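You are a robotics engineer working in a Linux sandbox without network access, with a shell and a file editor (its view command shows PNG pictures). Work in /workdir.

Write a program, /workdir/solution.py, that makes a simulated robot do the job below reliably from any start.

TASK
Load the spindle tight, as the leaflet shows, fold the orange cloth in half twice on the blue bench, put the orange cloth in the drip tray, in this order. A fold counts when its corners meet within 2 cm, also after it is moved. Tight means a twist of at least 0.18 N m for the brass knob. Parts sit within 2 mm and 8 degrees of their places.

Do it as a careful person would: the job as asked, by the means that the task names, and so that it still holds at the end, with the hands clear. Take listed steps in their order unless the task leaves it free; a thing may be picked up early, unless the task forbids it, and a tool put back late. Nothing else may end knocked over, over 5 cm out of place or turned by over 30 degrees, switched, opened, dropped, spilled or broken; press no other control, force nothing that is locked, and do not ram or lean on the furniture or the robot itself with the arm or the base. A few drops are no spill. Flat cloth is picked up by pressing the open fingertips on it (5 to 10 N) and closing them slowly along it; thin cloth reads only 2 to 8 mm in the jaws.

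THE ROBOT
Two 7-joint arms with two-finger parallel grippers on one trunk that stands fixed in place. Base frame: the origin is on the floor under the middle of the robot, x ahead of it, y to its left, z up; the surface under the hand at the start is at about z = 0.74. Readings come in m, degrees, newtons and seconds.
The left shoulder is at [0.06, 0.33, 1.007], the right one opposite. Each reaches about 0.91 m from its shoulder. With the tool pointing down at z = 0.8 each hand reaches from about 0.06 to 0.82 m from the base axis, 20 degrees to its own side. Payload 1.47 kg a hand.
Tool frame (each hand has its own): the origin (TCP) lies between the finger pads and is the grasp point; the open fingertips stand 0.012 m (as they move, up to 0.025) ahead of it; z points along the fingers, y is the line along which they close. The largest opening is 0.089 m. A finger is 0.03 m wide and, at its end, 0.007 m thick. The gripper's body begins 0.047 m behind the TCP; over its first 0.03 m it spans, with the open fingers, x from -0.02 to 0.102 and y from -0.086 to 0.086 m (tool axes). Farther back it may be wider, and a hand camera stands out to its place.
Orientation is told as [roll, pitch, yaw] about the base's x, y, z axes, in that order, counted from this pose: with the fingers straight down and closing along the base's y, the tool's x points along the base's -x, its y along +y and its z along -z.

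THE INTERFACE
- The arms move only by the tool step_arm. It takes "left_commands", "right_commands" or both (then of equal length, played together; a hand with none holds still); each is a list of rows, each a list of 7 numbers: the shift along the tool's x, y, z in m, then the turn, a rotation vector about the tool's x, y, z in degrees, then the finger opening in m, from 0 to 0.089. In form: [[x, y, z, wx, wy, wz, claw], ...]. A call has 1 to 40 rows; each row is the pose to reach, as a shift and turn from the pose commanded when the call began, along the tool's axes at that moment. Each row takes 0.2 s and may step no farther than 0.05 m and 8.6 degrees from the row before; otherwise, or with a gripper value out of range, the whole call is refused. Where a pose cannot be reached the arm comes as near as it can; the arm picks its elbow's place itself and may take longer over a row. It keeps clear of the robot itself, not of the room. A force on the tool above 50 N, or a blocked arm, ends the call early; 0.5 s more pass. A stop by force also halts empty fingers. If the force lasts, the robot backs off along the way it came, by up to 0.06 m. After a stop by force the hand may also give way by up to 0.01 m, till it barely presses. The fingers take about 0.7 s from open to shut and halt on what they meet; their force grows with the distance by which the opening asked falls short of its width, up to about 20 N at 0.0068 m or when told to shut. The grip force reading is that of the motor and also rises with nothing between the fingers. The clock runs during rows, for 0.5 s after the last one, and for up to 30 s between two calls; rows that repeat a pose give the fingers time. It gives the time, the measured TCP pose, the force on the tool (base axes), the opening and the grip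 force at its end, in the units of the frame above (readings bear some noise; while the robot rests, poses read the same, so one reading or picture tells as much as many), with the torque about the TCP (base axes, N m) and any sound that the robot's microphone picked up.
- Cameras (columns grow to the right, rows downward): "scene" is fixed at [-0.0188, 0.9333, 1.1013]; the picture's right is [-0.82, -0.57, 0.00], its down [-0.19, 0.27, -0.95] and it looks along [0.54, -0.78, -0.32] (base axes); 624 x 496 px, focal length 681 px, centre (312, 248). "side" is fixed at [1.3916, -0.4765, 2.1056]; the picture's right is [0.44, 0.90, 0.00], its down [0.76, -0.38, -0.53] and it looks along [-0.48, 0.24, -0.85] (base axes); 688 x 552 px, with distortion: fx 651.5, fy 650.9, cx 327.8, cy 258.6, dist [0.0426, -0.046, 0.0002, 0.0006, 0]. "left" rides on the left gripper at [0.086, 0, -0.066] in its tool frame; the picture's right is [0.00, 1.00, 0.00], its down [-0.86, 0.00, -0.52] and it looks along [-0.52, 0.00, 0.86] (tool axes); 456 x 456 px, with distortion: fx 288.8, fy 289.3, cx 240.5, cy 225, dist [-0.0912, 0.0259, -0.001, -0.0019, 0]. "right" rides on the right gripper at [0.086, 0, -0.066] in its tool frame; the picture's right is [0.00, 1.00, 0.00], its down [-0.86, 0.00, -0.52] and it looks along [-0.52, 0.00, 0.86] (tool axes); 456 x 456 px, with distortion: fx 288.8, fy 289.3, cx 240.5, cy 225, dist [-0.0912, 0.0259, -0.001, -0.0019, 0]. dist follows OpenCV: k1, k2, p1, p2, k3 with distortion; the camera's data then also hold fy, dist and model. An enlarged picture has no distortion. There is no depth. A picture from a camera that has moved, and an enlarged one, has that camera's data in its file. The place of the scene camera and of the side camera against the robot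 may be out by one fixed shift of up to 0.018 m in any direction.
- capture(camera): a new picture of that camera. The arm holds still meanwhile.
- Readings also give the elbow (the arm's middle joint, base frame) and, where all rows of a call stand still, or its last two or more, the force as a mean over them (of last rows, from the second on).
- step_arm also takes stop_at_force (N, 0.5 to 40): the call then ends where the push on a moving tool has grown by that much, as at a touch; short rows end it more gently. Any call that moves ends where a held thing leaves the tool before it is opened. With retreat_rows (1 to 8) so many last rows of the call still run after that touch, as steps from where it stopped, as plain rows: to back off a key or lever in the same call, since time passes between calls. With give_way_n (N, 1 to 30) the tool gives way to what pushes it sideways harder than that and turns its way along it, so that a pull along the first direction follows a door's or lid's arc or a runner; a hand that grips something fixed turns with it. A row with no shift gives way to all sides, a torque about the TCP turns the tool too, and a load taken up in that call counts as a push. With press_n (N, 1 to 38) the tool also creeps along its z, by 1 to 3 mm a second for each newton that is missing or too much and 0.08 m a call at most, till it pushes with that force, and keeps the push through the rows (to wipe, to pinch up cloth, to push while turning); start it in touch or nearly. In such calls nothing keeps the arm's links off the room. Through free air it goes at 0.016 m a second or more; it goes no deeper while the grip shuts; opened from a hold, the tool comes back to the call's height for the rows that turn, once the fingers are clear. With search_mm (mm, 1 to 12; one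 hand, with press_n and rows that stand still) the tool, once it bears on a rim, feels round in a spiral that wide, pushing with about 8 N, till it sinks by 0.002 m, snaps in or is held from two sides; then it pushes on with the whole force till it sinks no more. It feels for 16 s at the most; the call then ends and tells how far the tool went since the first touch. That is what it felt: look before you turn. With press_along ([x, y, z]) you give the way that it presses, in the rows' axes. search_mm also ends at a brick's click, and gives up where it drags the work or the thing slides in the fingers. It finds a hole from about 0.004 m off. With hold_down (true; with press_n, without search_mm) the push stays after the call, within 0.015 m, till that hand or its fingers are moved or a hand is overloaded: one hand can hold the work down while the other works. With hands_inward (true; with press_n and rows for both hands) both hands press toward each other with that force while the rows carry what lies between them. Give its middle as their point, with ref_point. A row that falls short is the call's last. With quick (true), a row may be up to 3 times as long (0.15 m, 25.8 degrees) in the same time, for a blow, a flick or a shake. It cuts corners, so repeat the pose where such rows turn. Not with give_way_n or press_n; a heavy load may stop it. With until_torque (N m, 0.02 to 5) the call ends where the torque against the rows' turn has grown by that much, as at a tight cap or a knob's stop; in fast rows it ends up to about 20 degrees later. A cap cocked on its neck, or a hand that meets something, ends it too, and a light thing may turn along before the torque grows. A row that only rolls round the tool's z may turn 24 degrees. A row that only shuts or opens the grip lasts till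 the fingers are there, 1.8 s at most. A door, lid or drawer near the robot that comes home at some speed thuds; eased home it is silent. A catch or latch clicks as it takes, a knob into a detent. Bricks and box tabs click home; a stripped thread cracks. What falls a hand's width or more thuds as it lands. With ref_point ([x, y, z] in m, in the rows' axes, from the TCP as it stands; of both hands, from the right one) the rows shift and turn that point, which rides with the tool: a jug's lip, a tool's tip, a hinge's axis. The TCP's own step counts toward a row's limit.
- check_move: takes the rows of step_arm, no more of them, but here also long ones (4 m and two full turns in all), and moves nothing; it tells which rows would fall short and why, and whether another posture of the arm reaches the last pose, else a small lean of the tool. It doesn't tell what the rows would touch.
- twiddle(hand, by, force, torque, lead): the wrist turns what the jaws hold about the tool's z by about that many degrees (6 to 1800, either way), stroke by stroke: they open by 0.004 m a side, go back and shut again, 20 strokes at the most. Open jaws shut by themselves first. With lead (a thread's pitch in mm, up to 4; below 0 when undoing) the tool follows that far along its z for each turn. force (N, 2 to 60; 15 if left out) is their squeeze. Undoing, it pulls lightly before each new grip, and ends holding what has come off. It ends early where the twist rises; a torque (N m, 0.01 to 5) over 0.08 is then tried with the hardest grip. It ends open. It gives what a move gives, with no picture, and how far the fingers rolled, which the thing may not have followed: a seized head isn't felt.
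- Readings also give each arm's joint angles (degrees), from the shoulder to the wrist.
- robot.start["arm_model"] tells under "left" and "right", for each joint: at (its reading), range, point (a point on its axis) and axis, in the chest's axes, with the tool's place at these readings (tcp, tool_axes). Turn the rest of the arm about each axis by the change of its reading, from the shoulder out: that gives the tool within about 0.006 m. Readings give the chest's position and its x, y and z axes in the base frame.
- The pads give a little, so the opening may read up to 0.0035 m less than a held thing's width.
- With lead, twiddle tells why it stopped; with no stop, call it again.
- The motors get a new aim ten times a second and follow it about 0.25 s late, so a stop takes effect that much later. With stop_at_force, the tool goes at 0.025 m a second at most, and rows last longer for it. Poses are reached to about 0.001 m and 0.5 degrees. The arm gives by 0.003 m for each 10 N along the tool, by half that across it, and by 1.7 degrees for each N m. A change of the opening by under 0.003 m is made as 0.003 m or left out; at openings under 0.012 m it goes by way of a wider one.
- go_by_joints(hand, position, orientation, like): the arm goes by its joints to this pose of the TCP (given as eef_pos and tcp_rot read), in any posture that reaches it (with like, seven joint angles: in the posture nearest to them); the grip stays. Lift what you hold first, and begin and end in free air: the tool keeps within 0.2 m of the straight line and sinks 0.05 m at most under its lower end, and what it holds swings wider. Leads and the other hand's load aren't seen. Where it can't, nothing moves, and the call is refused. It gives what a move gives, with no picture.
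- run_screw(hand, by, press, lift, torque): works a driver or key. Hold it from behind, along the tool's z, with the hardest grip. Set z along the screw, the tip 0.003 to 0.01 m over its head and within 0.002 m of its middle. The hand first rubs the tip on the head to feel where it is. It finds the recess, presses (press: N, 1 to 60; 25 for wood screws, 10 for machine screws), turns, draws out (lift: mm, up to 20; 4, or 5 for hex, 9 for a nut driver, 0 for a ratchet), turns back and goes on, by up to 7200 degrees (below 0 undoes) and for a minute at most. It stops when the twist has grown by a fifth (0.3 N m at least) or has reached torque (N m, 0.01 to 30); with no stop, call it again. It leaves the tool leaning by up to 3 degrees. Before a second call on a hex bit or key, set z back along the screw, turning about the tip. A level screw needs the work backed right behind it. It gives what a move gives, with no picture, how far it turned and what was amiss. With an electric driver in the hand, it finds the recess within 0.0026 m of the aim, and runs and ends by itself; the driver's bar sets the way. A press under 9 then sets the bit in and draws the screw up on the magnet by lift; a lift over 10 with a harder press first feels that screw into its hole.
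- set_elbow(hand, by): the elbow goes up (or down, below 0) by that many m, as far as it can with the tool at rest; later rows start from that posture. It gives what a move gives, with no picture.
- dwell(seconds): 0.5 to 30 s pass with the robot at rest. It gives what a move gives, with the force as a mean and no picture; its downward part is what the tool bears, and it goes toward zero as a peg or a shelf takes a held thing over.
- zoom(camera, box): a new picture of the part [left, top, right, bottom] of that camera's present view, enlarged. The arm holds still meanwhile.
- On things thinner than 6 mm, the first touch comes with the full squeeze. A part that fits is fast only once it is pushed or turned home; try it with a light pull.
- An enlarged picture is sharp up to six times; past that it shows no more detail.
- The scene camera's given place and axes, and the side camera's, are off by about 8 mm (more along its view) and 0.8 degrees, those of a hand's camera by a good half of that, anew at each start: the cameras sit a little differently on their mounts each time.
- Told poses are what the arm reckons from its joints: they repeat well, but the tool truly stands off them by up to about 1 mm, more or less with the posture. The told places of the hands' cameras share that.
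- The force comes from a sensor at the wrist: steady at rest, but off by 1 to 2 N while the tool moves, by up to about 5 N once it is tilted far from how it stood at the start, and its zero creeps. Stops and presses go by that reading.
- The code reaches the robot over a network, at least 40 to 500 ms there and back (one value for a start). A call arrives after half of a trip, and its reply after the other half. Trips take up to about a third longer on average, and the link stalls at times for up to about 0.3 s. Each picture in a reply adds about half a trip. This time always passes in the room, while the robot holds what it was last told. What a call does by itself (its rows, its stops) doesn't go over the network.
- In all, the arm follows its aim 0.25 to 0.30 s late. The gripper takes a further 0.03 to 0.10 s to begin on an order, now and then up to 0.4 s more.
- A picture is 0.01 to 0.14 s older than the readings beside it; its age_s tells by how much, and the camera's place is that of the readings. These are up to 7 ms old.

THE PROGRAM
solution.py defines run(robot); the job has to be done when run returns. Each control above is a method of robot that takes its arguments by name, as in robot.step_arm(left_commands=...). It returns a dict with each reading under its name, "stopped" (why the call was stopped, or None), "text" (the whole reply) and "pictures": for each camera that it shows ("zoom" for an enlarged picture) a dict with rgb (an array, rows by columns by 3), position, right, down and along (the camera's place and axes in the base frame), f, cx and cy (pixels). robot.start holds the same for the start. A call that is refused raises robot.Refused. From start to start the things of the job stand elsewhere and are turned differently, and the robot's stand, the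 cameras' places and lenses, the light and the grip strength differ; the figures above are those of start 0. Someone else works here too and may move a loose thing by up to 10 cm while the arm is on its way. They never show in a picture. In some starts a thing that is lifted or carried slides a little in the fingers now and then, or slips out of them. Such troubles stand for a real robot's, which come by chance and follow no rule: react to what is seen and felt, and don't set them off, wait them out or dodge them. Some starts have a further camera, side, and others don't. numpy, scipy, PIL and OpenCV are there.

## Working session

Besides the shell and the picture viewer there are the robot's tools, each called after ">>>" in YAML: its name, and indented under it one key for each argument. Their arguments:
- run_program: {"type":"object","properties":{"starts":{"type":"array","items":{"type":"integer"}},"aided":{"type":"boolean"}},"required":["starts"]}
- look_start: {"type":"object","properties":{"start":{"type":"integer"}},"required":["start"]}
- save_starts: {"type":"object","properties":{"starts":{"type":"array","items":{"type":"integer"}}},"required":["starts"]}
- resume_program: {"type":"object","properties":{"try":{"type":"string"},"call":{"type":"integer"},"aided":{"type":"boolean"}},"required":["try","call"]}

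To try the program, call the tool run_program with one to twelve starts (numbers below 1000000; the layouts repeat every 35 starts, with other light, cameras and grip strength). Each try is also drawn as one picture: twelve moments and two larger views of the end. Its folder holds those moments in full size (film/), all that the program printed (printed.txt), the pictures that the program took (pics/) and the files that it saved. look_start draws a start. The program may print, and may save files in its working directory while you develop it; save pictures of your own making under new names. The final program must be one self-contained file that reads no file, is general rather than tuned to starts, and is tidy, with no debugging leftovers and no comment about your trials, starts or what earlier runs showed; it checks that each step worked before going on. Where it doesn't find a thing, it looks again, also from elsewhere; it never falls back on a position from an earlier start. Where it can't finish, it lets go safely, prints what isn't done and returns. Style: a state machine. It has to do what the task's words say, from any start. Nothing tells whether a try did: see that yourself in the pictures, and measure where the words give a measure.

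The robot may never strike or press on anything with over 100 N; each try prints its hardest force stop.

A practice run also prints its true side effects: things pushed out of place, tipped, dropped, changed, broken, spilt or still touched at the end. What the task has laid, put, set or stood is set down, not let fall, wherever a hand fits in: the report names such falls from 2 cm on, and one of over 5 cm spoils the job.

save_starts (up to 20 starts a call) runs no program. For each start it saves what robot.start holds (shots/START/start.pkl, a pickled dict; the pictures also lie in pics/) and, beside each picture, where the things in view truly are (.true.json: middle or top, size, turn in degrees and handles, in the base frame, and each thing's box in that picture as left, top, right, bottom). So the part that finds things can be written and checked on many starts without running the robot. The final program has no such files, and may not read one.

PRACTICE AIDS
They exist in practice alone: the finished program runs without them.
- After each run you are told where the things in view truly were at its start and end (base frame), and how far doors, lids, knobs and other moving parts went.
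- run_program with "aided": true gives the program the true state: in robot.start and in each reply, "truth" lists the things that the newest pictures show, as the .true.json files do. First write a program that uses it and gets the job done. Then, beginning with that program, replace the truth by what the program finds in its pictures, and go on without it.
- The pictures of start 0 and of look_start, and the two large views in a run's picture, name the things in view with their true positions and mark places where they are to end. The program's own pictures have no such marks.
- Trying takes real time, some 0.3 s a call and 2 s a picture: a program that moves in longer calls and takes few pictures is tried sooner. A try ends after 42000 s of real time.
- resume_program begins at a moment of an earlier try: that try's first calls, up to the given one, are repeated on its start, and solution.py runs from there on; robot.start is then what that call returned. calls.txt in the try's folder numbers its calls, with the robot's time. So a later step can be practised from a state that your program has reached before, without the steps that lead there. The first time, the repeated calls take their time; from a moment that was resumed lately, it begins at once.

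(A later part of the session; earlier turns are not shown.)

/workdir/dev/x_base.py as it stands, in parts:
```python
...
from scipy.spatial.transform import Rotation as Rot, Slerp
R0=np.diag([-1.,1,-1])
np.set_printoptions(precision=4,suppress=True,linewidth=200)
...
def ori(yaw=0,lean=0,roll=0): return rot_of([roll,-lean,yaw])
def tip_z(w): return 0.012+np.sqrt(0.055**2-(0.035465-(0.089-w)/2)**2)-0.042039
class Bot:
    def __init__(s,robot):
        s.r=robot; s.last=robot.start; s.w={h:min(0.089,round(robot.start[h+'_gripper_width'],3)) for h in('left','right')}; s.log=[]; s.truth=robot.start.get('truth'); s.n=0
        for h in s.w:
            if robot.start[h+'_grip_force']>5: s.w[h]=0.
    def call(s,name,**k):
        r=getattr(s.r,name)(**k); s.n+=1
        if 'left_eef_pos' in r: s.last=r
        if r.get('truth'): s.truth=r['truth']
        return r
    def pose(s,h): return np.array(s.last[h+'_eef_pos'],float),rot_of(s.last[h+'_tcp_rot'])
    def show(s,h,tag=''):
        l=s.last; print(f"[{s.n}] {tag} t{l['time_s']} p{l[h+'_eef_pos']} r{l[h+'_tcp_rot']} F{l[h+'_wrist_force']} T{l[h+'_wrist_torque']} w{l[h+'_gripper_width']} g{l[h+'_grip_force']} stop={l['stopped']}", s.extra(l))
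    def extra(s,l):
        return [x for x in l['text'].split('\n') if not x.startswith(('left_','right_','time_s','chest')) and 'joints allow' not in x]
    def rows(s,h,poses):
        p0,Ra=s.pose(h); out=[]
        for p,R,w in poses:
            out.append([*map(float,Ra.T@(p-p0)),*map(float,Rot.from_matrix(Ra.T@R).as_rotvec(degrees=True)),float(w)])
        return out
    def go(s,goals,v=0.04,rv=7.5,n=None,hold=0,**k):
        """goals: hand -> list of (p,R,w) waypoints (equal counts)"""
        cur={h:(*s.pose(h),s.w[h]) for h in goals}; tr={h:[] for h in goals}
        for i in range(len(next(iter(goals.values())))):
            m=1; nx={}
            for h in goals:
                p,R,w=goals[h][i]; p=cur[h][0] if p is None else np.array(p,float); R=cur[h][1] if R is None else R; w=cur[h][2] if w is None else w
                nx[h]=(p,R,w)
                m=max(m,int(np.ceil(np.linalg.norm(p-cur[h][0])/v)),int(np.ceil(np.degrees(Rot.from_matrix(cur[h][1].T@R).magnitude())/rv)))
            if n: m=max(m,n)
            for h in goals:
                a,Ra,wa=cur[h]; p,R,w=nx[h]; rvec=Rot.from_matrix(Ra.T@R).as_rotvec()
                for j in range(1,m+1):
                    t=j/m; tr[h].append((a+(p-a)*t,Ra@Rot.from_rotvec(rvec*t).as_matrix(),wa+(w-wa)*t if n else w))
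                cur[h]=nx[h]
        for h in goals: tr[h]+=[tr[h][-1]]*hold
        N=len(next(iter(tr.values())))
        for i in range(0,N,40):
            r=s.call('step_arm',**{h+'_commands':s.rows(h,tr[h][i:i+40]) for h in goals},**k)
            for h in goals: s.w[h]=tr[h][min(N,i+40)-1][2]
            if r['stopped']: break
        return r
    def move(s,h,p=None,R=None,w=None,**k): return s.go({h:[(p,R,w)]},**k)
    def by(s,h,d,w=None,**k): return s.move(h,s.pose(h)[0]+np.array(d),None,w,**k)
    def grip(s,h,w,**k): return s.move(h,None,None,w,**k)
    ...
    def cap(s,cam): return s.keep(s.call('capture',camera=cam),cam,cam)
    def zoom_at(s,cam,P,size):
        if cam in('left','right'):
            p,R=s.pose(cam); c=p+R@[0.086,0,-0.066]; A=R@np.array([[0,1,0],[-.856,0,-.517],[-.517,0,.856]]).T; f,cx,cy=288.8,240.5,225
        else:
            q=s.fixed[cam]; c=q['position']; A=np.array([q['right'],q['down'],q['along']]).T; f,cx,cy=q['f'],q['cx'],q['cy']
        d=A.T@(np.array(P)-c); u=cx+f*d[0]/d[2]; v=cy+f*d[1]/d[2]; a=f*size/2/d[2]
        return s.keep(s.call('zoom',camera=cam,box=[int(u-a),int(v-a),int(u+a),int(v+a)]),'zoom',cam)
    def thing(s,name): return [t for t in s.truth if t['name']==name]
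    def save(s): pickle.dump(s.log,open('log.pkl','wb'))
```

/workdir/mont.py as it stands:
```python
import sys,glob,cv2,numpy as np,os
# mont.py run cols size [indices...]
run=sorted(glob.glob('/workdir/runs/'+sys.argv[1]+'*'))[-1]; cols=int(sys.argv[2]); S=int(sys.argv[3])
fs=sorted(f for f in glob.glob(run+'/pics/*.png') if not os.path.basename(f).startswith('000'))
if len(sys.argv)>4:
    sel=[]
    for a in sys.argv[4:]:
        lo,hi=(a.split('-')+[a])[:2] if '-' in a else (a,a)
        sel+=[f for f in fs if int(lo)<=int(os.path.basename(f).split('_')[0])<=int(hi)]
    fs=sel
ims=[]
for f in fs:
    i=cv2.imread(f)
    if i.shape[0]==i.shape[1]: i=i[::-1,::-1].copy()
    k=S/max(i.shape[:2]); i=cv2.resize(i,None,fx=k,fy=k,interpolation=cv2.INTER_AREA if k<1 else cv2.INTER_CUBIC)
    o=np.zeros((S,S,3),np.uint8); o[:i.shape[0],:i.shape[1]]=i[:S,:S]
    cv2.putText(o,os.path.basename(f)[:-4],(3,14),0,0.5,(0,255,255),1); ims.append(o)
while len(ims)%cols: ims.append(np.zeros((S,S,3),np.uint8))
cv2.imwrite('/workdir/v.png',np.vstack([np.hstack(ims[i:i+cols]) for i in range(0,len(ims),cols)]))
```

>>> run_program:
  starts: [0]
  aided: true

```text
start 0: the program ran to its end; ended at 26 s after 24 calls; force stops 0; side effects: dip spacer is still touched; picture: runs/004_start0/film.png
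truly, at the start (base frame, m): dipping spindle middle [0.558, 0.13, 0.795], turned -176.0 degrees; white spacer middle [0.641, 0.12, 0.747], turned -160.0 degrees; large stator middle [0.415, 0.253, 0.75], turned 59.0 degrees; white spacer middle [0.626, 0.206, 0.747], turned 55.0 degrees; medium stator middle [0.47, 0.134, 0.748], turned 82.0 degrees; white spacer middle [0.566, 0.404, 0.747], turned -103.0 degrees; small stator middle [0.426, 0.331, 0.747], turned -12.0 degrees; brass knob middle [0.355, 0.401, 0.751], turned -77.0 degrees; orange cloth middle [0.455, -0.135, 0.741], its own corners [[0.314, 0.017, 0.741], [0.299, -0.271, 0.741], [0.596, -0.287, 0.741], [0.608, -0.003, 0.741]], 100% lying open; blue bench top [0.6, -0.1, 0.74], turned -90.0 degrees; drip tray top [0.495, -0.453, 0.744], turned -82.0 degrees; leaflet middle [0.816, 0.261, 0.873], turned -89.0 degrees; drip tray middle [0.495, -0.453, 0.75], turned -82.0 degrees
truly, at the end (base frame, m): dipping spindle middle [0.558, 0.13, 0.795], turned -176.0 degrees; white spacer middle [0.641, 0.12, 0.747], turned -160.0 degrees; large stator middle [0.415, 0.253, 0.75], turned 59.0 degrees; white spacer middle [0.626, 0.206, 0.747], turned 55.0 degrees; medium stator middle [0.47, 0.134, 0.748], turned 82.0 degrees; white spacer middle [0.557, 0.128, 0.856], turned -103.0 degrees; small stator middle [0.426, 0.331, 0.747], turned -12.0 degrees; brass knob middle [0.355, 0.401, 0.751], turned -77.0 degrees; orange cloth middle [0.455, -0.135, 0.741], its own corners [[0.314, 0.017, 0.741], [0.299, -0.271, 0.741], [0.596, -0.287, 0.741], [0.608, -0.003, 0.741]], 100% lying open; blue bench top [0.6, -0.1, 0.74], turned -90.0 degrees; drip tray top [0.495, -0.453, 0.744], turned -82.0 degrees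; leaflet middle [0.816, 0.261, 0.873], turned -89.0 degrees; drip tray middle [0.495, -0.453, 0.75], turned -82.0 degrees
.0, 0.1] F[-0.1, 0.5, 0.2] T[-0.07, -0.01, 0.0] w0.0156 g0.0 stop=None []
[6] touch t6.8 p[0.5001, 0.3995, 0.7651] r[0.0, 0.0, 0.1] F[-0.5, 0.4, 0.0] T[-0.06, -0.08, 0.0] w0.0156 g0.0 stop=stopped in row 7 (left hand): the force on the tool changed by as much as was asked; the commanded pose now lies on the row's line, as far along as the tool got ["stopped in row 7 (left hand): the force on the tool changed by as much as was asked; the commanded pose now lies on the row's line, as far along as the tool got"]
[7]  t7.6 p[0.4998, 0.4002, 0.7952] r[0.0, -0.1, 0.1] F[-0.2, 0.1, 0.1] T[-0.02, -0.03, 0.0] w0.0156 g0.2 stop=None []
[8]  t8.9 p[0.5004, 0.3994, 0.785] r[0.3, -21.9, -0.3] F[0.2, -0.1, -0.5] T[0.02, 0.0, 0.01] w0.0156 g0.1 stop=None []
[9] touch t11.6 p[0.5002, 0.3989, 0.769] r[0.2, -21.9, -0.3] F[-0.2, -0.1, 0.2] T[0.03, -0.01, 0.02] w0.0156 g0.0 stop=stopped in row 11 (left hand): the force on the tool changed by as much as was asked; the commanded pose now lies on the row's line, as far along as the tool got ["stopped in row 11 (left hand): the force on the tool changed by as much as was asked; the commanded pose now lies on the row's line, as far along as the tool got"]
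[11]  t13.1 p[0.5003, 0.3993, 0.7989] r[0.2, -21.9, -0.3] F[0.0, 0.0, -0.2] T[0.0, -0.01, 0.01] w0.0348 g0.0 stop=None []
[13]  t15.3 p[0.5556, 0.4036, 0.77] r[-0.2, -22.0, 0.0] F[0.4, 0.1, -0.1] T[-0.01, 0.05, 0.01] w0.0348 g0.1 stop=None []
[14]  t16.1 p[0.5566, 0.4041, 0.7703] r[-0.2, -22.0, 0.0] F[0.0, 0.1, -0.1] T[-0.01, -0.01, 0.01] w0.0348 g0.0 stop=None []
[15] grip t17.4 p[0.5569, 0.4043, 0.7706] r[0.4, -22.0, 0.1] F[-0.1, -0.1, 0.0] T[0.0, -0.02, 0.01] w0.0168 g17.0 stop=None []
[17]  t18.9 p[0.5559, 0.4048, 0.9008] r[0.3, -21.9, 0.1] F[0.0, -0.2, 0.0] T[0.03, 0.0, 0.01] w0.0168 g17.3 stop=None []
[19]  t21.9 p[0.5495, 0.1317, 0.8869] r[0.0, -22.1, -0.1] F[0.1, 0.0, 0.0] T[-0.01, 0.02, 0.0] w0.0168 g17.5 stop=None []
[20]  t23.5 p[0.5487, 0.1285, 0.8859] r[0.0, -22.1, -0.1] F[0.1, 0.0, 0.1] T[0.0, 0.02, 0.0] w0.0168 g16.5 stop=None []
[23] ins t25.6 p[0.5484, 0.1282, 0.8798] r[0.1, -22.1, -0.2] F[0.0, 0.1, 0.5] T[0.05, 0.02, 0.03] w0.0168 g17.6 stop=stopped in row 6 (left hand): the force on the tool changed by as much as was asked; the commanded pose now lies on the row's line, as far along as the tool got ["stopped in row 6 (left hand): the force on the tool changed by as much as was asked; the commanded pose now lies on the row's line, as far along as the tool got"]
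```

```bash
cd /workdir; python3 mont.py 004 3 600; head -5 runs/004*/printed.txt
```

```text
[0.566 0.404 0.747]
[1]  t1.8 p[0.4997, 0.4, 0.8496] r[-0.1, -0.1, 0.1] F[0.2, 0.1, -0.2] T[-0.01, 0.01, 0.0] w0.0888 g0.1 stop=None []
[3]  t3.4 p[0.5, 0.3999, 0.8496] r[0.0, 0.0, 0.1] F[0.2, 0.2, -0.2] T[-0.02, 0.02, 0.0] w0.0156 g0.1 stop=None []
[5]  t4.8 p[0.4999, 0.3998, 0.7751] r[0.0, 0.0, 0.1] F[-0.1, 0.5, 0.2] T[-0.07, -0.01, 0.0] w0.0156 g0.0 stop=None []
[6] touch t6.8 p[0.5001, 0.3995, 0.7651] r[0.0, 0.0, 0.1] F[-0.5, 0.4, 0.0] T[-0.06, -0.08, 0.0] w0.0156 g0.0 stop=stopped in row 7 (left hand): the force on the tool changed by as much as was asked; the commanded pose now lies on the row's line, as far along as the tool got ["stopped in row 7 (left hand): the force on the tool changed by as much as was asked; the commanded pose now lies on the row's line, as far along as the tool got"]
```

View /workdir/v.png

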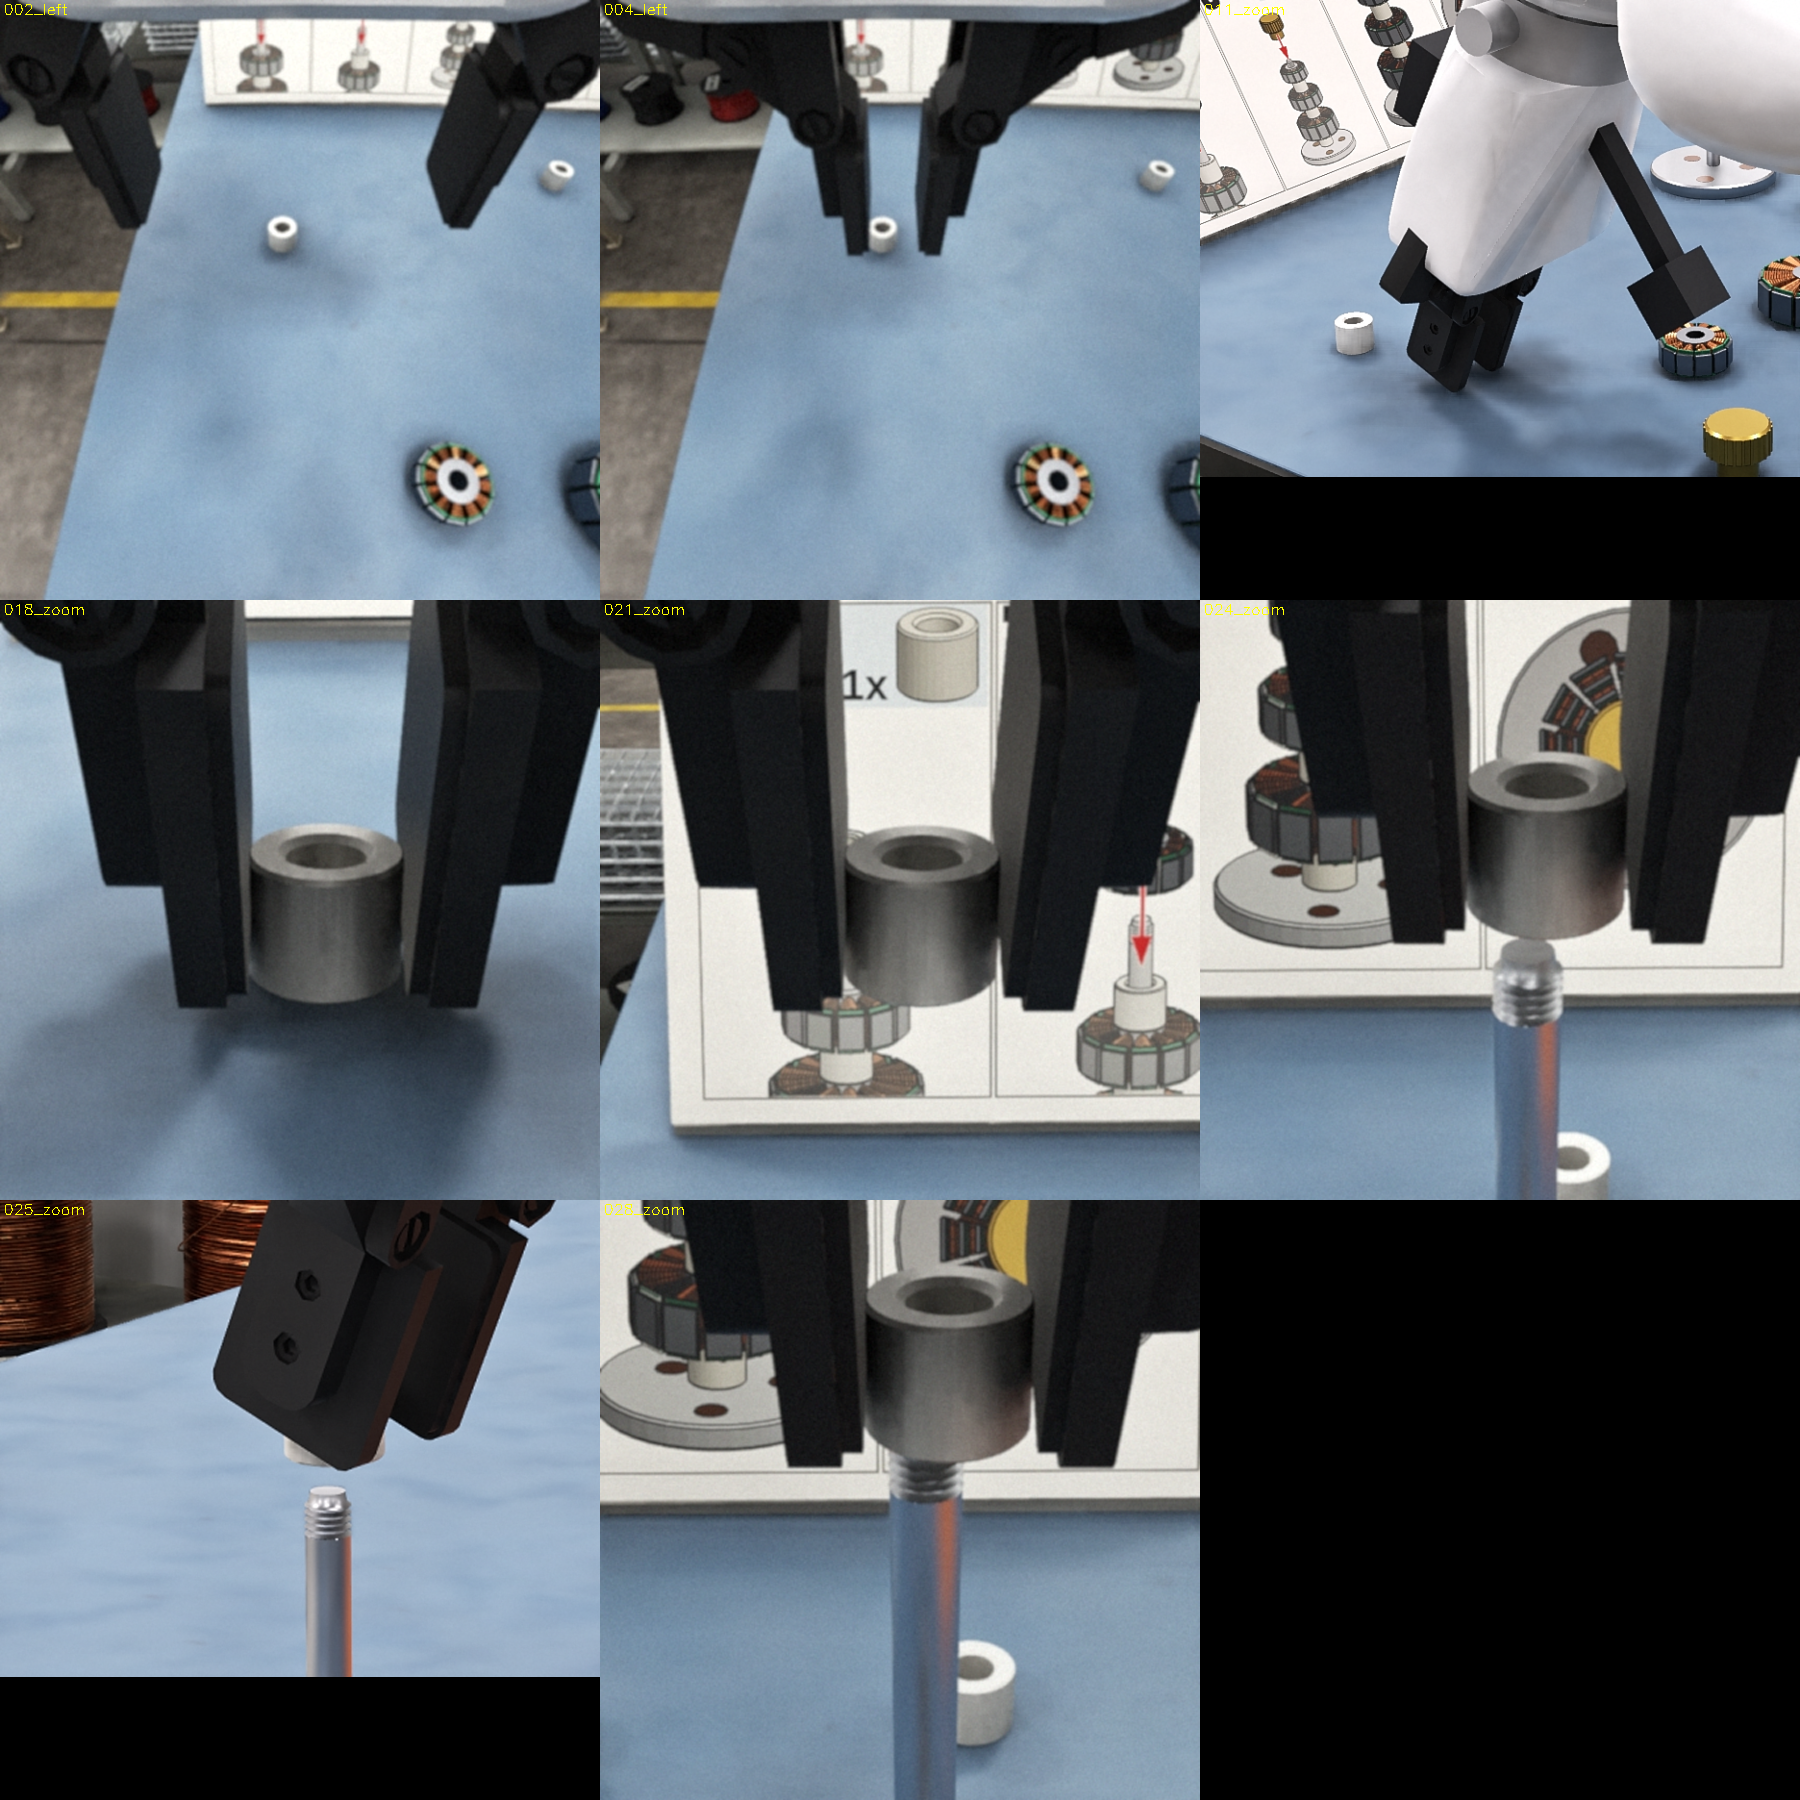

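```bash
cd /workdir; python3 - <<'E'
s=open('dev/x_base.py').read()
s=s.replace("""        for h in s.w:
            if robot.start""","""        s.cmd={h:s.pose(h) for h in s.w}
        for h in s.w:
            if robot.start""")
s=s.replace("p0,Ra=s.pose(h); out=[]","p0,Ra=s.cmd[h]; out=[]")
s=s.replace("cur={h:(*s.pose(h),s.w[h]) for h in goals}","cur={h:(*s.cmd[h],s.w[h]) for h in goals}")
s=s.replace("""            for h in goals: s.w[h]=tr[h][min(N,i+40)-1][2]
""","""            for h in goals:
                e=tr[h][min(N,i+40)-1]; s.w[h]=e[2]; a=s.cmd[h][0]; s.cmd[h]=e[:2]
                if r['stopped']:
                    d=e[0]-a; m,Rm=s.pose(h); s.cmd[h]=(a+d*((m-a)@d)/(d@d),e[1] if Rot.from_matrix(Rm.T@e[1]).magnitude()<0.02 else Rm) if d@d>1e-8 else (m,Rm)
                elif 'press_n' in k or 'give_way_n' in k: s.cmd[h]=s.pose(h)
""")
s=s.replace("s.pose(h)[0]+np.array(d)","s.cmd[h][0]+np.array(d)")
s=s.replace("""r{l[h+'_tcp_rot']} F""","""e{np.round((s.pose(h)[0]-s.cmd[h][0])*1000,1)} r{l[h+'_tcp_rot']} F""").replace(""" stop={l['stopped']}",""",""" ",""").replace("return [x for x in l['text']","return [x[:200].replace('; the commanded pose now lies on the row\\'s line, as far along as the tool got','') for x in l['text']")
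open('dev/x_base.py','w').write(s)
E
cat > dev/e2.py <<'E'
def run(robot):
    b=Bot(robot); b.fixed=robot.start['pictures']; H='left'
    def sh(t): 
        l=b.last; print(t,l['time_s'],np.round((b.pose(H)[0]-b.cmd[H][0])*1000,1),np.round(Rot.from_matrix(b.pose(H)[1]@b.cmd[H][1].T).as_rotvec(degrees=True),1),l[H+'_joint angles'])
    b.move(H,[0.55,0.40,0.9],ori(0,22),0.02); sh('big')
    b.move(H,[0.55,0.13,0.9],ori(0,22)); sh('big')
    b.grip(H,None); sh('hold')
    b.grip(H,None,hold=3); sh('hold')
    b.call('dwell',seconds=2); sh('dwell')
    for d in ([0,.001,0],[0,-.001,0],[0,-.002,0],[.001,0,0],[-.001,0,0],[0,0,-.001],[0,0,-.003],[0,0,.003]):
        b.by(H,np.array(d)); sh(str(d))
    for d in ([0,.001,0],[0,-.001,0],[0,-.002,0],[.001,0,0],[-.001,0,0],[0,0,-.001],[0,0,-.003],[0,0,.003]):
        b.by(H,np.array(d),hold=3); sh('h'+str(d))
    b.move(H,[0.45,0.3,0.92],ori(0,22)); sh('big')
    for i in range(8):
        b.by(H,[0,0,-0.012],v=0.004); sh('down')
    b.move(H,[0.45,0.3,0.92],ori(0,22),hold=3); sh('big hold')
    b.move(H,[0.55,0.2,0.92],ori(40,22),hold=3); sh('big hold')
    b.move(H,[0.35,0.3,0.92],ori(90,22),hold=3); sh('big hold')
    b.move(H,[0.35,0.1,0.92],ori(0,0),hold=3); sh('big hold')
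    b.move(H,[0.55,0.3,0.92],ori(0,0),hold=3); sh('big hold')
E
./mk e2
```

```text
(no output)
```

>>> run_program:
  starts: [0]

```text
start 0: the program ran to its end; ended at 53 s after 35 calls; force stops 0; side effects: none; picture: runs/005_start0/film.png
truly, at the start (base frame, m): dipping spindle middle [0.558, 0.13, 0.795], turned -176.0 degrees; white spacer middle [0.641, 0.12, 0.747], turned -160.0 degrees; large stator middle [0.415, 0.253, 0.75], turned 59.0 degrees; white spacer middle [0.626, 0.206, 0.747], turned 55.0 degrees; medium stator middle [0.47, 0.134, 0.748], turned 82.0 degrees; white spacer middle [0.566, 0.404, 0.747], turned -103.0 degrees; small stator middle [0.426, 0.331, 0.747], turned -12.0 degrees; brass knob middle [0.355, 0.401, 0.751], turned -77.0 degrees; orange cloth middle [0.455, -0.135, 0.741], its own corners [[0.314, 0.017, 0.741], [0.299, -0.271, 0.741], [0.596, -0.287, 0.741], [0.608, -0.003, 0.741]], 100% lying open; blue bench top [0.6, -0.1, 0.74], turned -90.0 degrees; drip tray top [0.495, -0.453, 0.744], turned -82.0 degrees; leaflet middle [0.816, 0.261, 0.873], turned -89.0 degrees; drip tray middle [0.495, -0.453, 0.75], turned -82.0 degrees
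truly, at the end (base frame, m): dipping spindle middle [0.558, 0.13, 0.795], turned -176.0 degrees; white spacer middle [0.641, 0.12, 0.747], turned -160.0 degrees; large stator middle [0.415, 0.253, 0.75], turned 59.0 degrees; white spacer middle [0.626, 0.206, 0.747], turned 55.0 degrees; medium stator middle [0.47, 0.134, 0.748], turned 82.0 degrees; white spacer middle [0.566, 0.404, 0.747], turned -103.0 degrees; small stator middle [0.426, 0.331, 0.747], turned -12.0 degrees; brass knob middle [0.355, 0.401, 0.751], turned -77.0 degrees; orange cloth middle [0.455, -0.135, 0.741], its own corners [[0.314, 0.017, 0.741], [0.299, -0.271, 0.741], [0.596, -0.287, 0.741], [0.608, -0.003, 0.741]], 100% lying open; blue bench top [0.6, -0.1, 0.74], turned -90.0 degrees; drip tray top [0.495, -0.453, 0.744], turned -82.0 degrees; leaflet middle [0.816, 0.261, 0.873], turned -89.0 degrees; drip tray middle [0.495, -0.453, 0.75], turned -82.0 degrees
, -87.7, 123.9, -79.0, 64.0, -105.5]
[0, 0, -0.001] 13.4 [ 0.1 -0.3  0.1] [-0.1 -0.2  0.1] [126.8, -52.4, -87.8, 123.9, -79.2, 63.9, -105.4]
[0, 0, -0.003] 14.2 [ 0.  -0.5  0.1] [-0.1 -0.2  0.1] [127.0, -53.4, -87.9, 124.0, -80.1, 64.5, -105.0]
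[0, 0, 0.003] 15.0 [-0.1 -0.5  0.2] [-0.1 -0.2  0.1] [126.8, -53.3, -87.5, 123.9, -79.7, 64.7, -105.3]
h[0, 0.001, 0] 16.5 [0.  0.3 0.2] [-0.1 -0.2  0.1] [126.6, -53.3, -87.4, 124.0, -79.7, 64.7, -105.4]
h[0, -0.001, 0] 17.9 [-0.2 -0.2  0.3] [-0.1 -0.2  0.1] [126.8, -53.2, -87.5, 123.9, -79.7, 64.7, -105.3]
h[0, -0.002, 0] 19.3 [-0.2 -0.1  0.1] [-0.1 -0.2  0.1] [127.1, -53.2, -87.6, 123.8, -79.6, 64.7, -105.1]
h[0.001, 0, 0] 20.7 [0.1 0.  0.1] [-0.1 -0.2  0.1] [127.4, -53.2, -87.8, 123.5, -79.6, 64.7, -105.2]
h[-0.001, 0, 0] 22.1 [-0.3  0.   0.1] [-0.1 -0.2  0.1] [127.1, -53.1, -87.6, 123.8, -79.6, 64.7, -105.1]
h[0, 0, -0.001] 23.5 [-0.3 -0.1  0. ] [-0.1 -0.2  0.1] [127.2, -53.2, -87.7, 123.8, -79.7, 64.6, -105.1]
h[0, 0, -0.003] 24.9 [-0.4  0.   0.2] [-0.1 -0.2  0.1] [127.3, -53.2, -88.2, 123.9, -80.1, 64.3, -104.8]
h[0, 0, 0.003] 26.4 [-0.3 -0.2  0.2] [-0.1 -0.2  0.1] [127.2, -53.1, -87.8, 123.8, -79.7, 64.5, -105.1]
big 28.3 [-0.3 -0.7  0.2] [-0.1 -0.3  0.1] [78.7, -67.5, -64.6, 150.8, -76.2, 68.8, -122.9]
down 29.7 [ 0.2 -0.1  0.3] [-0.1 -0.2  0.1] [78.7, -67.0, -66.8, 151.5, -78.1, 67.3, -122.2]
down 31.1 [-0.3 -0.4 -0.6] [ 0.  -0.2  0.1] [78.9, -66.6, -69.1, 152.3, -80.2, 65.8, -121.4]
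down 32.6 [ 0.3 -0.7  0.4] [-0.1 -0.2  0.1] [79.5, -66.9, -71.3, 152.8, -82.6, 65.1, -120.4]
down 34.0 [ 0.   0.1 -0.2] [-0.1 -0.2  0.1] [79.7, -66.4, -73.8, 153.4, -84.9, 63.6, -119.6]
down 35.4 [-0.6 -0.5  0. ] [-0.1 -0.2  0.1] [80.2, -65.9, -76.1, 153.9, -87.1, 62.3, -118.5]
down 36.8 [-0.4 -0.3  0.3] [-0.1 -0.2  0.1] [80.8, -65.5, -78.7, 154.1, -89.6, 60.9, -117.5]
down 38.2 [-0.3 -0.6 -0.1] [-0.1 -0.2  0.1] [81.8, -65.7, -81.4, 154.3, -92.3, 60.4, -116.4]
down 39.6 [-0.1 -0.5  0.3] [-0.1 -0.2  0.1] [82.8, -65.4, -84.0, 154.3, -94.8, 59.2, -115.2]
big hold 41.5 [-0.5  0.2  0.1] [-0.1 -0.2  0.1] [78.4, -67.3, -64.6, 150.8, -76.0, 68.6, -123.0]
big hold 43.9 [ 0.  -0.2  0.2] [ 0.1 -0.  -0.2] [124.0, -39.9, -88.8, 120.4, -67.0, 71.6, -76.6]
big hold 46.5 [-0.2 -0.5 -0.2] [-0.1  0.2  0.1] [83.8, -47.2, -53.1, 147.1, -50.2, 89.3, -31.5]
big hold 50.3 [-0.3 -0.4  0.1] [ 0.1 -0.2  0.2] [121.1, -57.1, -67.9, 137.0, -52.5, 79.5, -98.7]
big hold 53.1 [-0.7  0.  -0.2] [-0.  -0.   0.1] [112.2, -64.1, -81.1, 111.8, -62.8, 88.1, -134.4]
```

```bash
cd /workdir; cat $(ls -d runs/* | tail -1)/printed.txt
```

```text
big 1.6 [-0.5 -0.3 -0.5] [-0.1 -0.3  0.1] [84.3, -65.3, -81.2, 132.5, -80.6, 62.1, -138.6]
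big 3.6 [ 0.  -0.4  0.1] [ 0.1 -0.2  0.2] [126.6, -52.4, -87.6, 123.9, -79.0, 64.2, -105.5]
hold 4.5 [-0.5 -0.4  0.2] [-0.1 -0.2  0.1] [126.3, -52.5, -87.5, 124.1, -79.1, 64.1, -105.6]
hold 5.9 [-0.5 -0.4  0.2] [-0.1 -0.2  0.1] [126.3, -52.5, -87.5, 124.1, -79.1, 64.1, -105.6]
dwell 8.5 [-0.5 -0.4  0.2] [-0.1 -0.2  0.1] [126.3, -52.5, -87.5, 124.1, -79.1, 64.1, -105.6]
[0, 0.001, 0] 9.3 [ 0.1 -0.1  0.3] [-0.1 -0.2  0.1] [126.1, -52.5, -87.4, 124.1, -79.1, 64.0, -105.7]
[0, -0.001, 0] 10.1 [ 0.2 -0.3  0.1] [-0.1 -0.2  0.1] [126.4, -52.5, -87.6, 124.0, -79.1, 64.0, -105.7]
[0, -0.002, 0] 10.9 [ 0.1 -0.3  0. ] [-0.1 -0.2  0.1] [126.7, -52.4, -87.7, 123.9, -79.1, 64.1, -105.5]
[0.001, 0, 0] 11.8 [ 0.4 -0.4  0.4] [-0.1 -0.2  0.1] [127.0, -52.5, -87.9, 123.5, -79.1, 64.1, -105.6]
[-0.001, 0, 0] 12.6 [ 0.  -0.1  0.1] [-0.1 -0.2  0.1] [126.7, -52.4, -87.7, 123.9, -79.0, 64.0, -105.5]
[0, 0, -0.001] 13.4 [ 0.1 -0.3  0.1] [-0.1 -0.2  0.1] [126.8, -52.4, -87.8, 123.9, -79.2, 63.9, -105.4]
[0, 0, -0.003] 14.2 [ 0.  -0.5  0.1] [-0.1 -0.2  0.1] [127.0, -53.4, -87.9, 124.0, -80.1, 64.5, -105.0]
[0, 0, 0.003] 15.0 [-0.1 -0.5  0.2] [-0.1 -0.2  0.1] [126.8, -53.3, -87.5, 123.9, -79.7, 64.7, -105.3]
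h[0, 0.001, 0] 16.5 [0.  0.3 0.2] [-0.1 -0.2  0.1] [126.6, -53.3, -87.4, 124.0, -79.7, 64.7, -105.4]
h[0, -0.001, 0] 17.9 [-0.2 -0.2  0.3] [-0.1 -0.2  0.1] [126.8, -53.2, -87.5, 123.9, -79.7, 64.7, -105.3]
h[0, -0.002, 0] 19.3 [-0.2 -0.1  0.1] [-0.1 -0.2  0.1] [127.1, -53.2, -87.6, 123.8, -79.6, 64.7, -105.1]
h[0.001, 0, 0] 20.7 [0.1 0.  0.1] [-0.1 -0.2  0.1] [127.4, -53.2, -87.8, 123.5, -79.6, 64.7, -105.2]
h[-0.001, 0, 0] 22.1 [-0.3  0.   0.1] [-0.1 -0.2  0.1] [127.1, -53.1, -87.6, 123.8, -79.6, 64.7, -105.1]
h[0, 0, -0.001] 23.5 [-0.3 -0.1  0. ] [-0.1 -0.2  0.1] [127.2, -53.2, -87.7, 123.8, -79.7, 64.6, -105.1]
h[0, 0, -0.003] 24.9 [-0.4  0.   0.2] [-0.1 -0.2  0.1] [127.3, -53.2, -88.2, 123.9, -80.1, 64.3, -104.8]
h[0, 0, 0.003] 26.4 [-0.3 -0.2  0.2] [-0.1 -0.2  0.1] [127.2, -53.1, -87.8, 123.8, -79.7, 64.5, -105.1]
big 28.3 [-0.3 -0.7  0.2] [-0.1 -0.3  0.1] [78.7, -67.5, -64.6, 150.8, -76.2, 68.8, -122.9]
down 29.7 [ 0.2 -0.1  0.3] [-0.1 -0.2  0.1] [78.7, -67.0, -66.8, 151.5, -78.1, 67.3, -122.2]
down 31.1 [-0.3 -0.4 -0.6] [ 0.  -0.2  0.1] [78.9, -66.6, -69.1, 152.3, -80.2, 65.8, -121.4]
down 32.6 [ 0.3 -0.7  0.4] [-0.1 -0.2  0.1] [79.5, -66.9, -71.3, 152.8, -82.6, 65.1, -120.4]
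down 34.0 [ 0.   0.1 -0.2] [-0.1 -0.2  0.1] [79.7, -66.4, -73.8, 153.4, -84.9, 63.6, -119.6]
down 35.4 [-0.6 -0.5  0. ] [-0.1 -0.2  0.1] [80.2, -65.9, -76.1, 153.9, -87.1, 62.3, -118.5]
down 36.8 [-0.4 -0.3  0.3] [-0.1 -0.2  0.1] [80.8, -65.5, -78.7, 154.1, -89.6, 60.9, -117.5]
down 38.2 [-0.3 -0.6 -0.1] [-0.1 -0.2  0.1] [81.8, -65.7, -81.4, 154.3, -92.3, 60.4, -116.4]
down 39.6 [-0.1 -0.5  0.3] [-0.1 -0.2  0.1] [82.8, -65.4, -84.0, 154.3, -94.8, 59.2, -115.2]
big hold 41.5 [-0.5  0.2  0.1] [-0.1 -0.2  0.1] [78.4, -67.3, -64.6, 150.8, -76.0, 68.6, -123.0]
big hold 43.9 [ 0.  -0.2  0.2] [ 0.1 -0.  -0.2] [124.0, -39.9, -88.8, 120.4, -67.0, 71.6, -76.6]
big hold 46.5 [-0.2 -0.5 -0.2] [-0.1  0.2  0.1] [83.8, -47.2, -53.1, 147.1, -50.2, 89.3, -31.5]
big hold 50.3 [-0.3 -0.4  0.1] [ 0.1 -0.2  0.2] [121.1, -57.1, -67.9, 137.0, -52.5, 79.5, -98.7]
big hold 53.1 [-0.7  0.  -0.2] [-0.  -0.   0.1] [112.2, -64.1, -81.1, 111.8, -62.8, 88.1, -134.4]
```

```bash
cd /workdir; python3 - <<'E'
s=open('dev/x_base.py').read()
s=s.replace("R0=np.diag","LOG=open('dbg.txt','w')\ndef dbg(*a): print(*a,file=LOG,flush=True)\nR0=np.diag",1)
s=s.replace('l=s.last; print(f"[','l=s.last; dbg(f"[')
open('dev/x_base.py','w').write(s)
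E
cat > dev/e3.py <<'E'
def run(robot):
    b=Bot(robot); b.fixed=robot.start['pictures']; H='left'
    T0=list(b.truth); g=lambda n:[np.array(t['centre']) for t in T0 if t['name']==n]
    sp=g('dipping spindle')[0]; S=g('white spacer')
    plan=[(S[2],0,22,.016,.014),(g('large stator')[0],0,22,.048,.020),(S[1],-30,0,.016,.014),(g('medium stator')[0],0,0,.040,.017),(S[0],90,0,.016,.014),(g('small stator')[0],0,0,.032,.015)]
    seat=0.748
    for s,yaw,lean,d,h in plan:
        R=ori(yaw,lean); tip=np.array([0,0,tip_z(d)]); up=0.0066 if lean else 0.003
        G=np.array([s[0],s[1],0.74+up])-R@tip
        b.move(H,[G[0],G[1],0.90],R,d+0.016); b.move(H,G+[0,0,0.02],R); b.move(H,G,R,v=0.01,hold=1); b.show(H)
        b.grip(H,d-0.008); b.show(H,'grip')
        b.move(H,[G[0],G[1],0.90]); R=ori(0,lean)
        G=np.array([sp[0],sp[1],0.85+up])-R@tip
        b.move(H,[G[0],G[1],0.90],R); b.move(H,G+[0,0,0.004],R,hold=2); b.show(H,'above')
        b.zoom_at(H,[sp[0],sp[1],0.855],0.08)
        b.by(H,[0,0,-0.02],v=0.002,stop_at_force=3); b.show(H,'ins')
        if b.last['stopped']:
            b.grip(H,None,hold=3,press_n=5,search_mm=4,press_along=list(map(float,R.T@[0,0,-1.]))); b.show(H,'search')
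        b.move(H,[*b.cmd[H][0][:2],G[2]-0.85+seat-0.003],v=0.005,stop_at_force=4); b.show(H,'down')
        dbg('bottom at',b.pose(H)[0][2]-G[2]+0.85); seat+=h
        b.zoom_at('scene',[sp[0],sp[1],0.81],0.18)
        b.grip(H,d+0.012); b.show(H)
        b.move(H,[G[0],G[1],0.90]); b.cap(H); sp=np.array(b.thing('dipping spindle')[0]['centre']); dbg(b.thing('dipping spindle'))
    s=g('brass knob')[0]; R=ori(0); d=.026;up=0.011; tip=np.array([0,0,tip_z(d)])
    G=np.array([s[0],s[1],0.74+up])-R@tip
    b.move(H,[G[0],G[1],0.90],R,d+0.016); b.move(H,G+[0,0,0.02],R); b.move(H,G,R,v=0.01,hold=1); b.show(H)
    b.grip(H,d-0.008); b.show(H,'grip'); b.move(H,[G[0],G[1],0.91])
    G=np.array([sp[0],sp[1],0.85+up])-R@tip
    b.move(H,[G[0],G[1],0.91],R); b.move(H,G+[0,0,0.004],R,hold=2); b.show(H,'above')
    b.zoom_at(H,[sp[0],sp[1],0.855],0.08)
    b.by(H,[0,0,-0.02],v=0.001,stop_at_force=3); b.show(H,'ins');dbg('bottom at',b.pose(H)[0][2]-G[2]+0.85)
    b.zoom_at('scene',[sp[0],sp[1],0.845],0.06)
    b.save()
E
./mk e3; cat > last <<'E'
#!/bin/bash
ls -d /workdir/runs/* | tail -1
E
chmod +x last
```

```text
(no output)
```

>>> run_program:
  starts: [0]
  aided: true

```text
start 0: the program ran to its end; ended at 147 s after 97 calls; force stops 0; side effects: dip knob is still touched; picture: runs/006_start0/film.png
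truly, at the start (base frame, m): dipping spindle middle [0.558, 0.13, 0.795], turned -176.0 degrees; white spacer middle [0.641, 0.12, 0.747], turned -160.0 degrees; large stator middle [0.415, 0.253, 0.75], turned 59.0 degrees; white spacer middle [0.626, 0.206, 0.747], turned 55.0 degrees; medium stator middle [0.47, 0.134, 0.748], turned 82.0 degrees; white spacer middle [0.566, 0.404, 0.747], turned -103.0 degrees; small stator middle [0.426, 0.331, 0.747], turned -12.0 degrees; brass knob middle [0.355, 0.401, 0.751], turned -77.0 degrees; orange cloth middle [0.455, -0.135, 0.741], its own corners [[0.314, 0.017, 0.741], [0.299, -0.271, 0.741], [0.596, -0.287, 0.741], [0.608, -0.003, 0.741]], 100% lying open; blue bench top [0.6, -0.1, 0.74], turned -90.0 degrees; drip tray top [0.495, -0.453, 0.744], turned -82.0 degrees; leaflet middle [0.816, 0.261, 0.873], turned -89.0 degrees; drip tray middle [0.495, -0.453, 0.75], turned -82.0 degrees
truly, at the end (base frame, m): dipping spindle middle [0.559, 0.13, 0.795], turned -176.0 degrees; white spacer middle [0.559, 0.129, 0.82], turned 110.0 degrees; large stator middle [0.559, 0.129, 0.772], turned 59.0 degrees; white spacer middle [0.559, 0.129, 0.789], turned 89.0 degrees; medium stator middle [0.559, 0.129, 0.804], turned 82.0 degrees; white spacer middle [0.559, 0.129, 0.755], turned -102.0 degrees; small stator middle [0.559, 0.129, 0.834], turned -10.0 degrees; brass knob middle [0.559, 0.13, 0.86], turned -77.0 degrees; orange cloth middle [0.455, -0.135, 0.741], its own corners [[0.314, 0.017, 0.741], [0.299, -0.271, 0.741], [0.596, -0.287, 0.741], [0.608, -0.003, 0.741]], 100% lying open; blue bench top [0.6, -0.1, 0.74], turned -90.0 degrees; drip tray top [0.495, -0.453, 0.744], turned -82.0 degrees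; leaflet middle [0.816, 0.261, 0.873], turned -89.0 degrees; drip tray middle [0.495, -0.453, 0.75], turned -82.0 degrees
```

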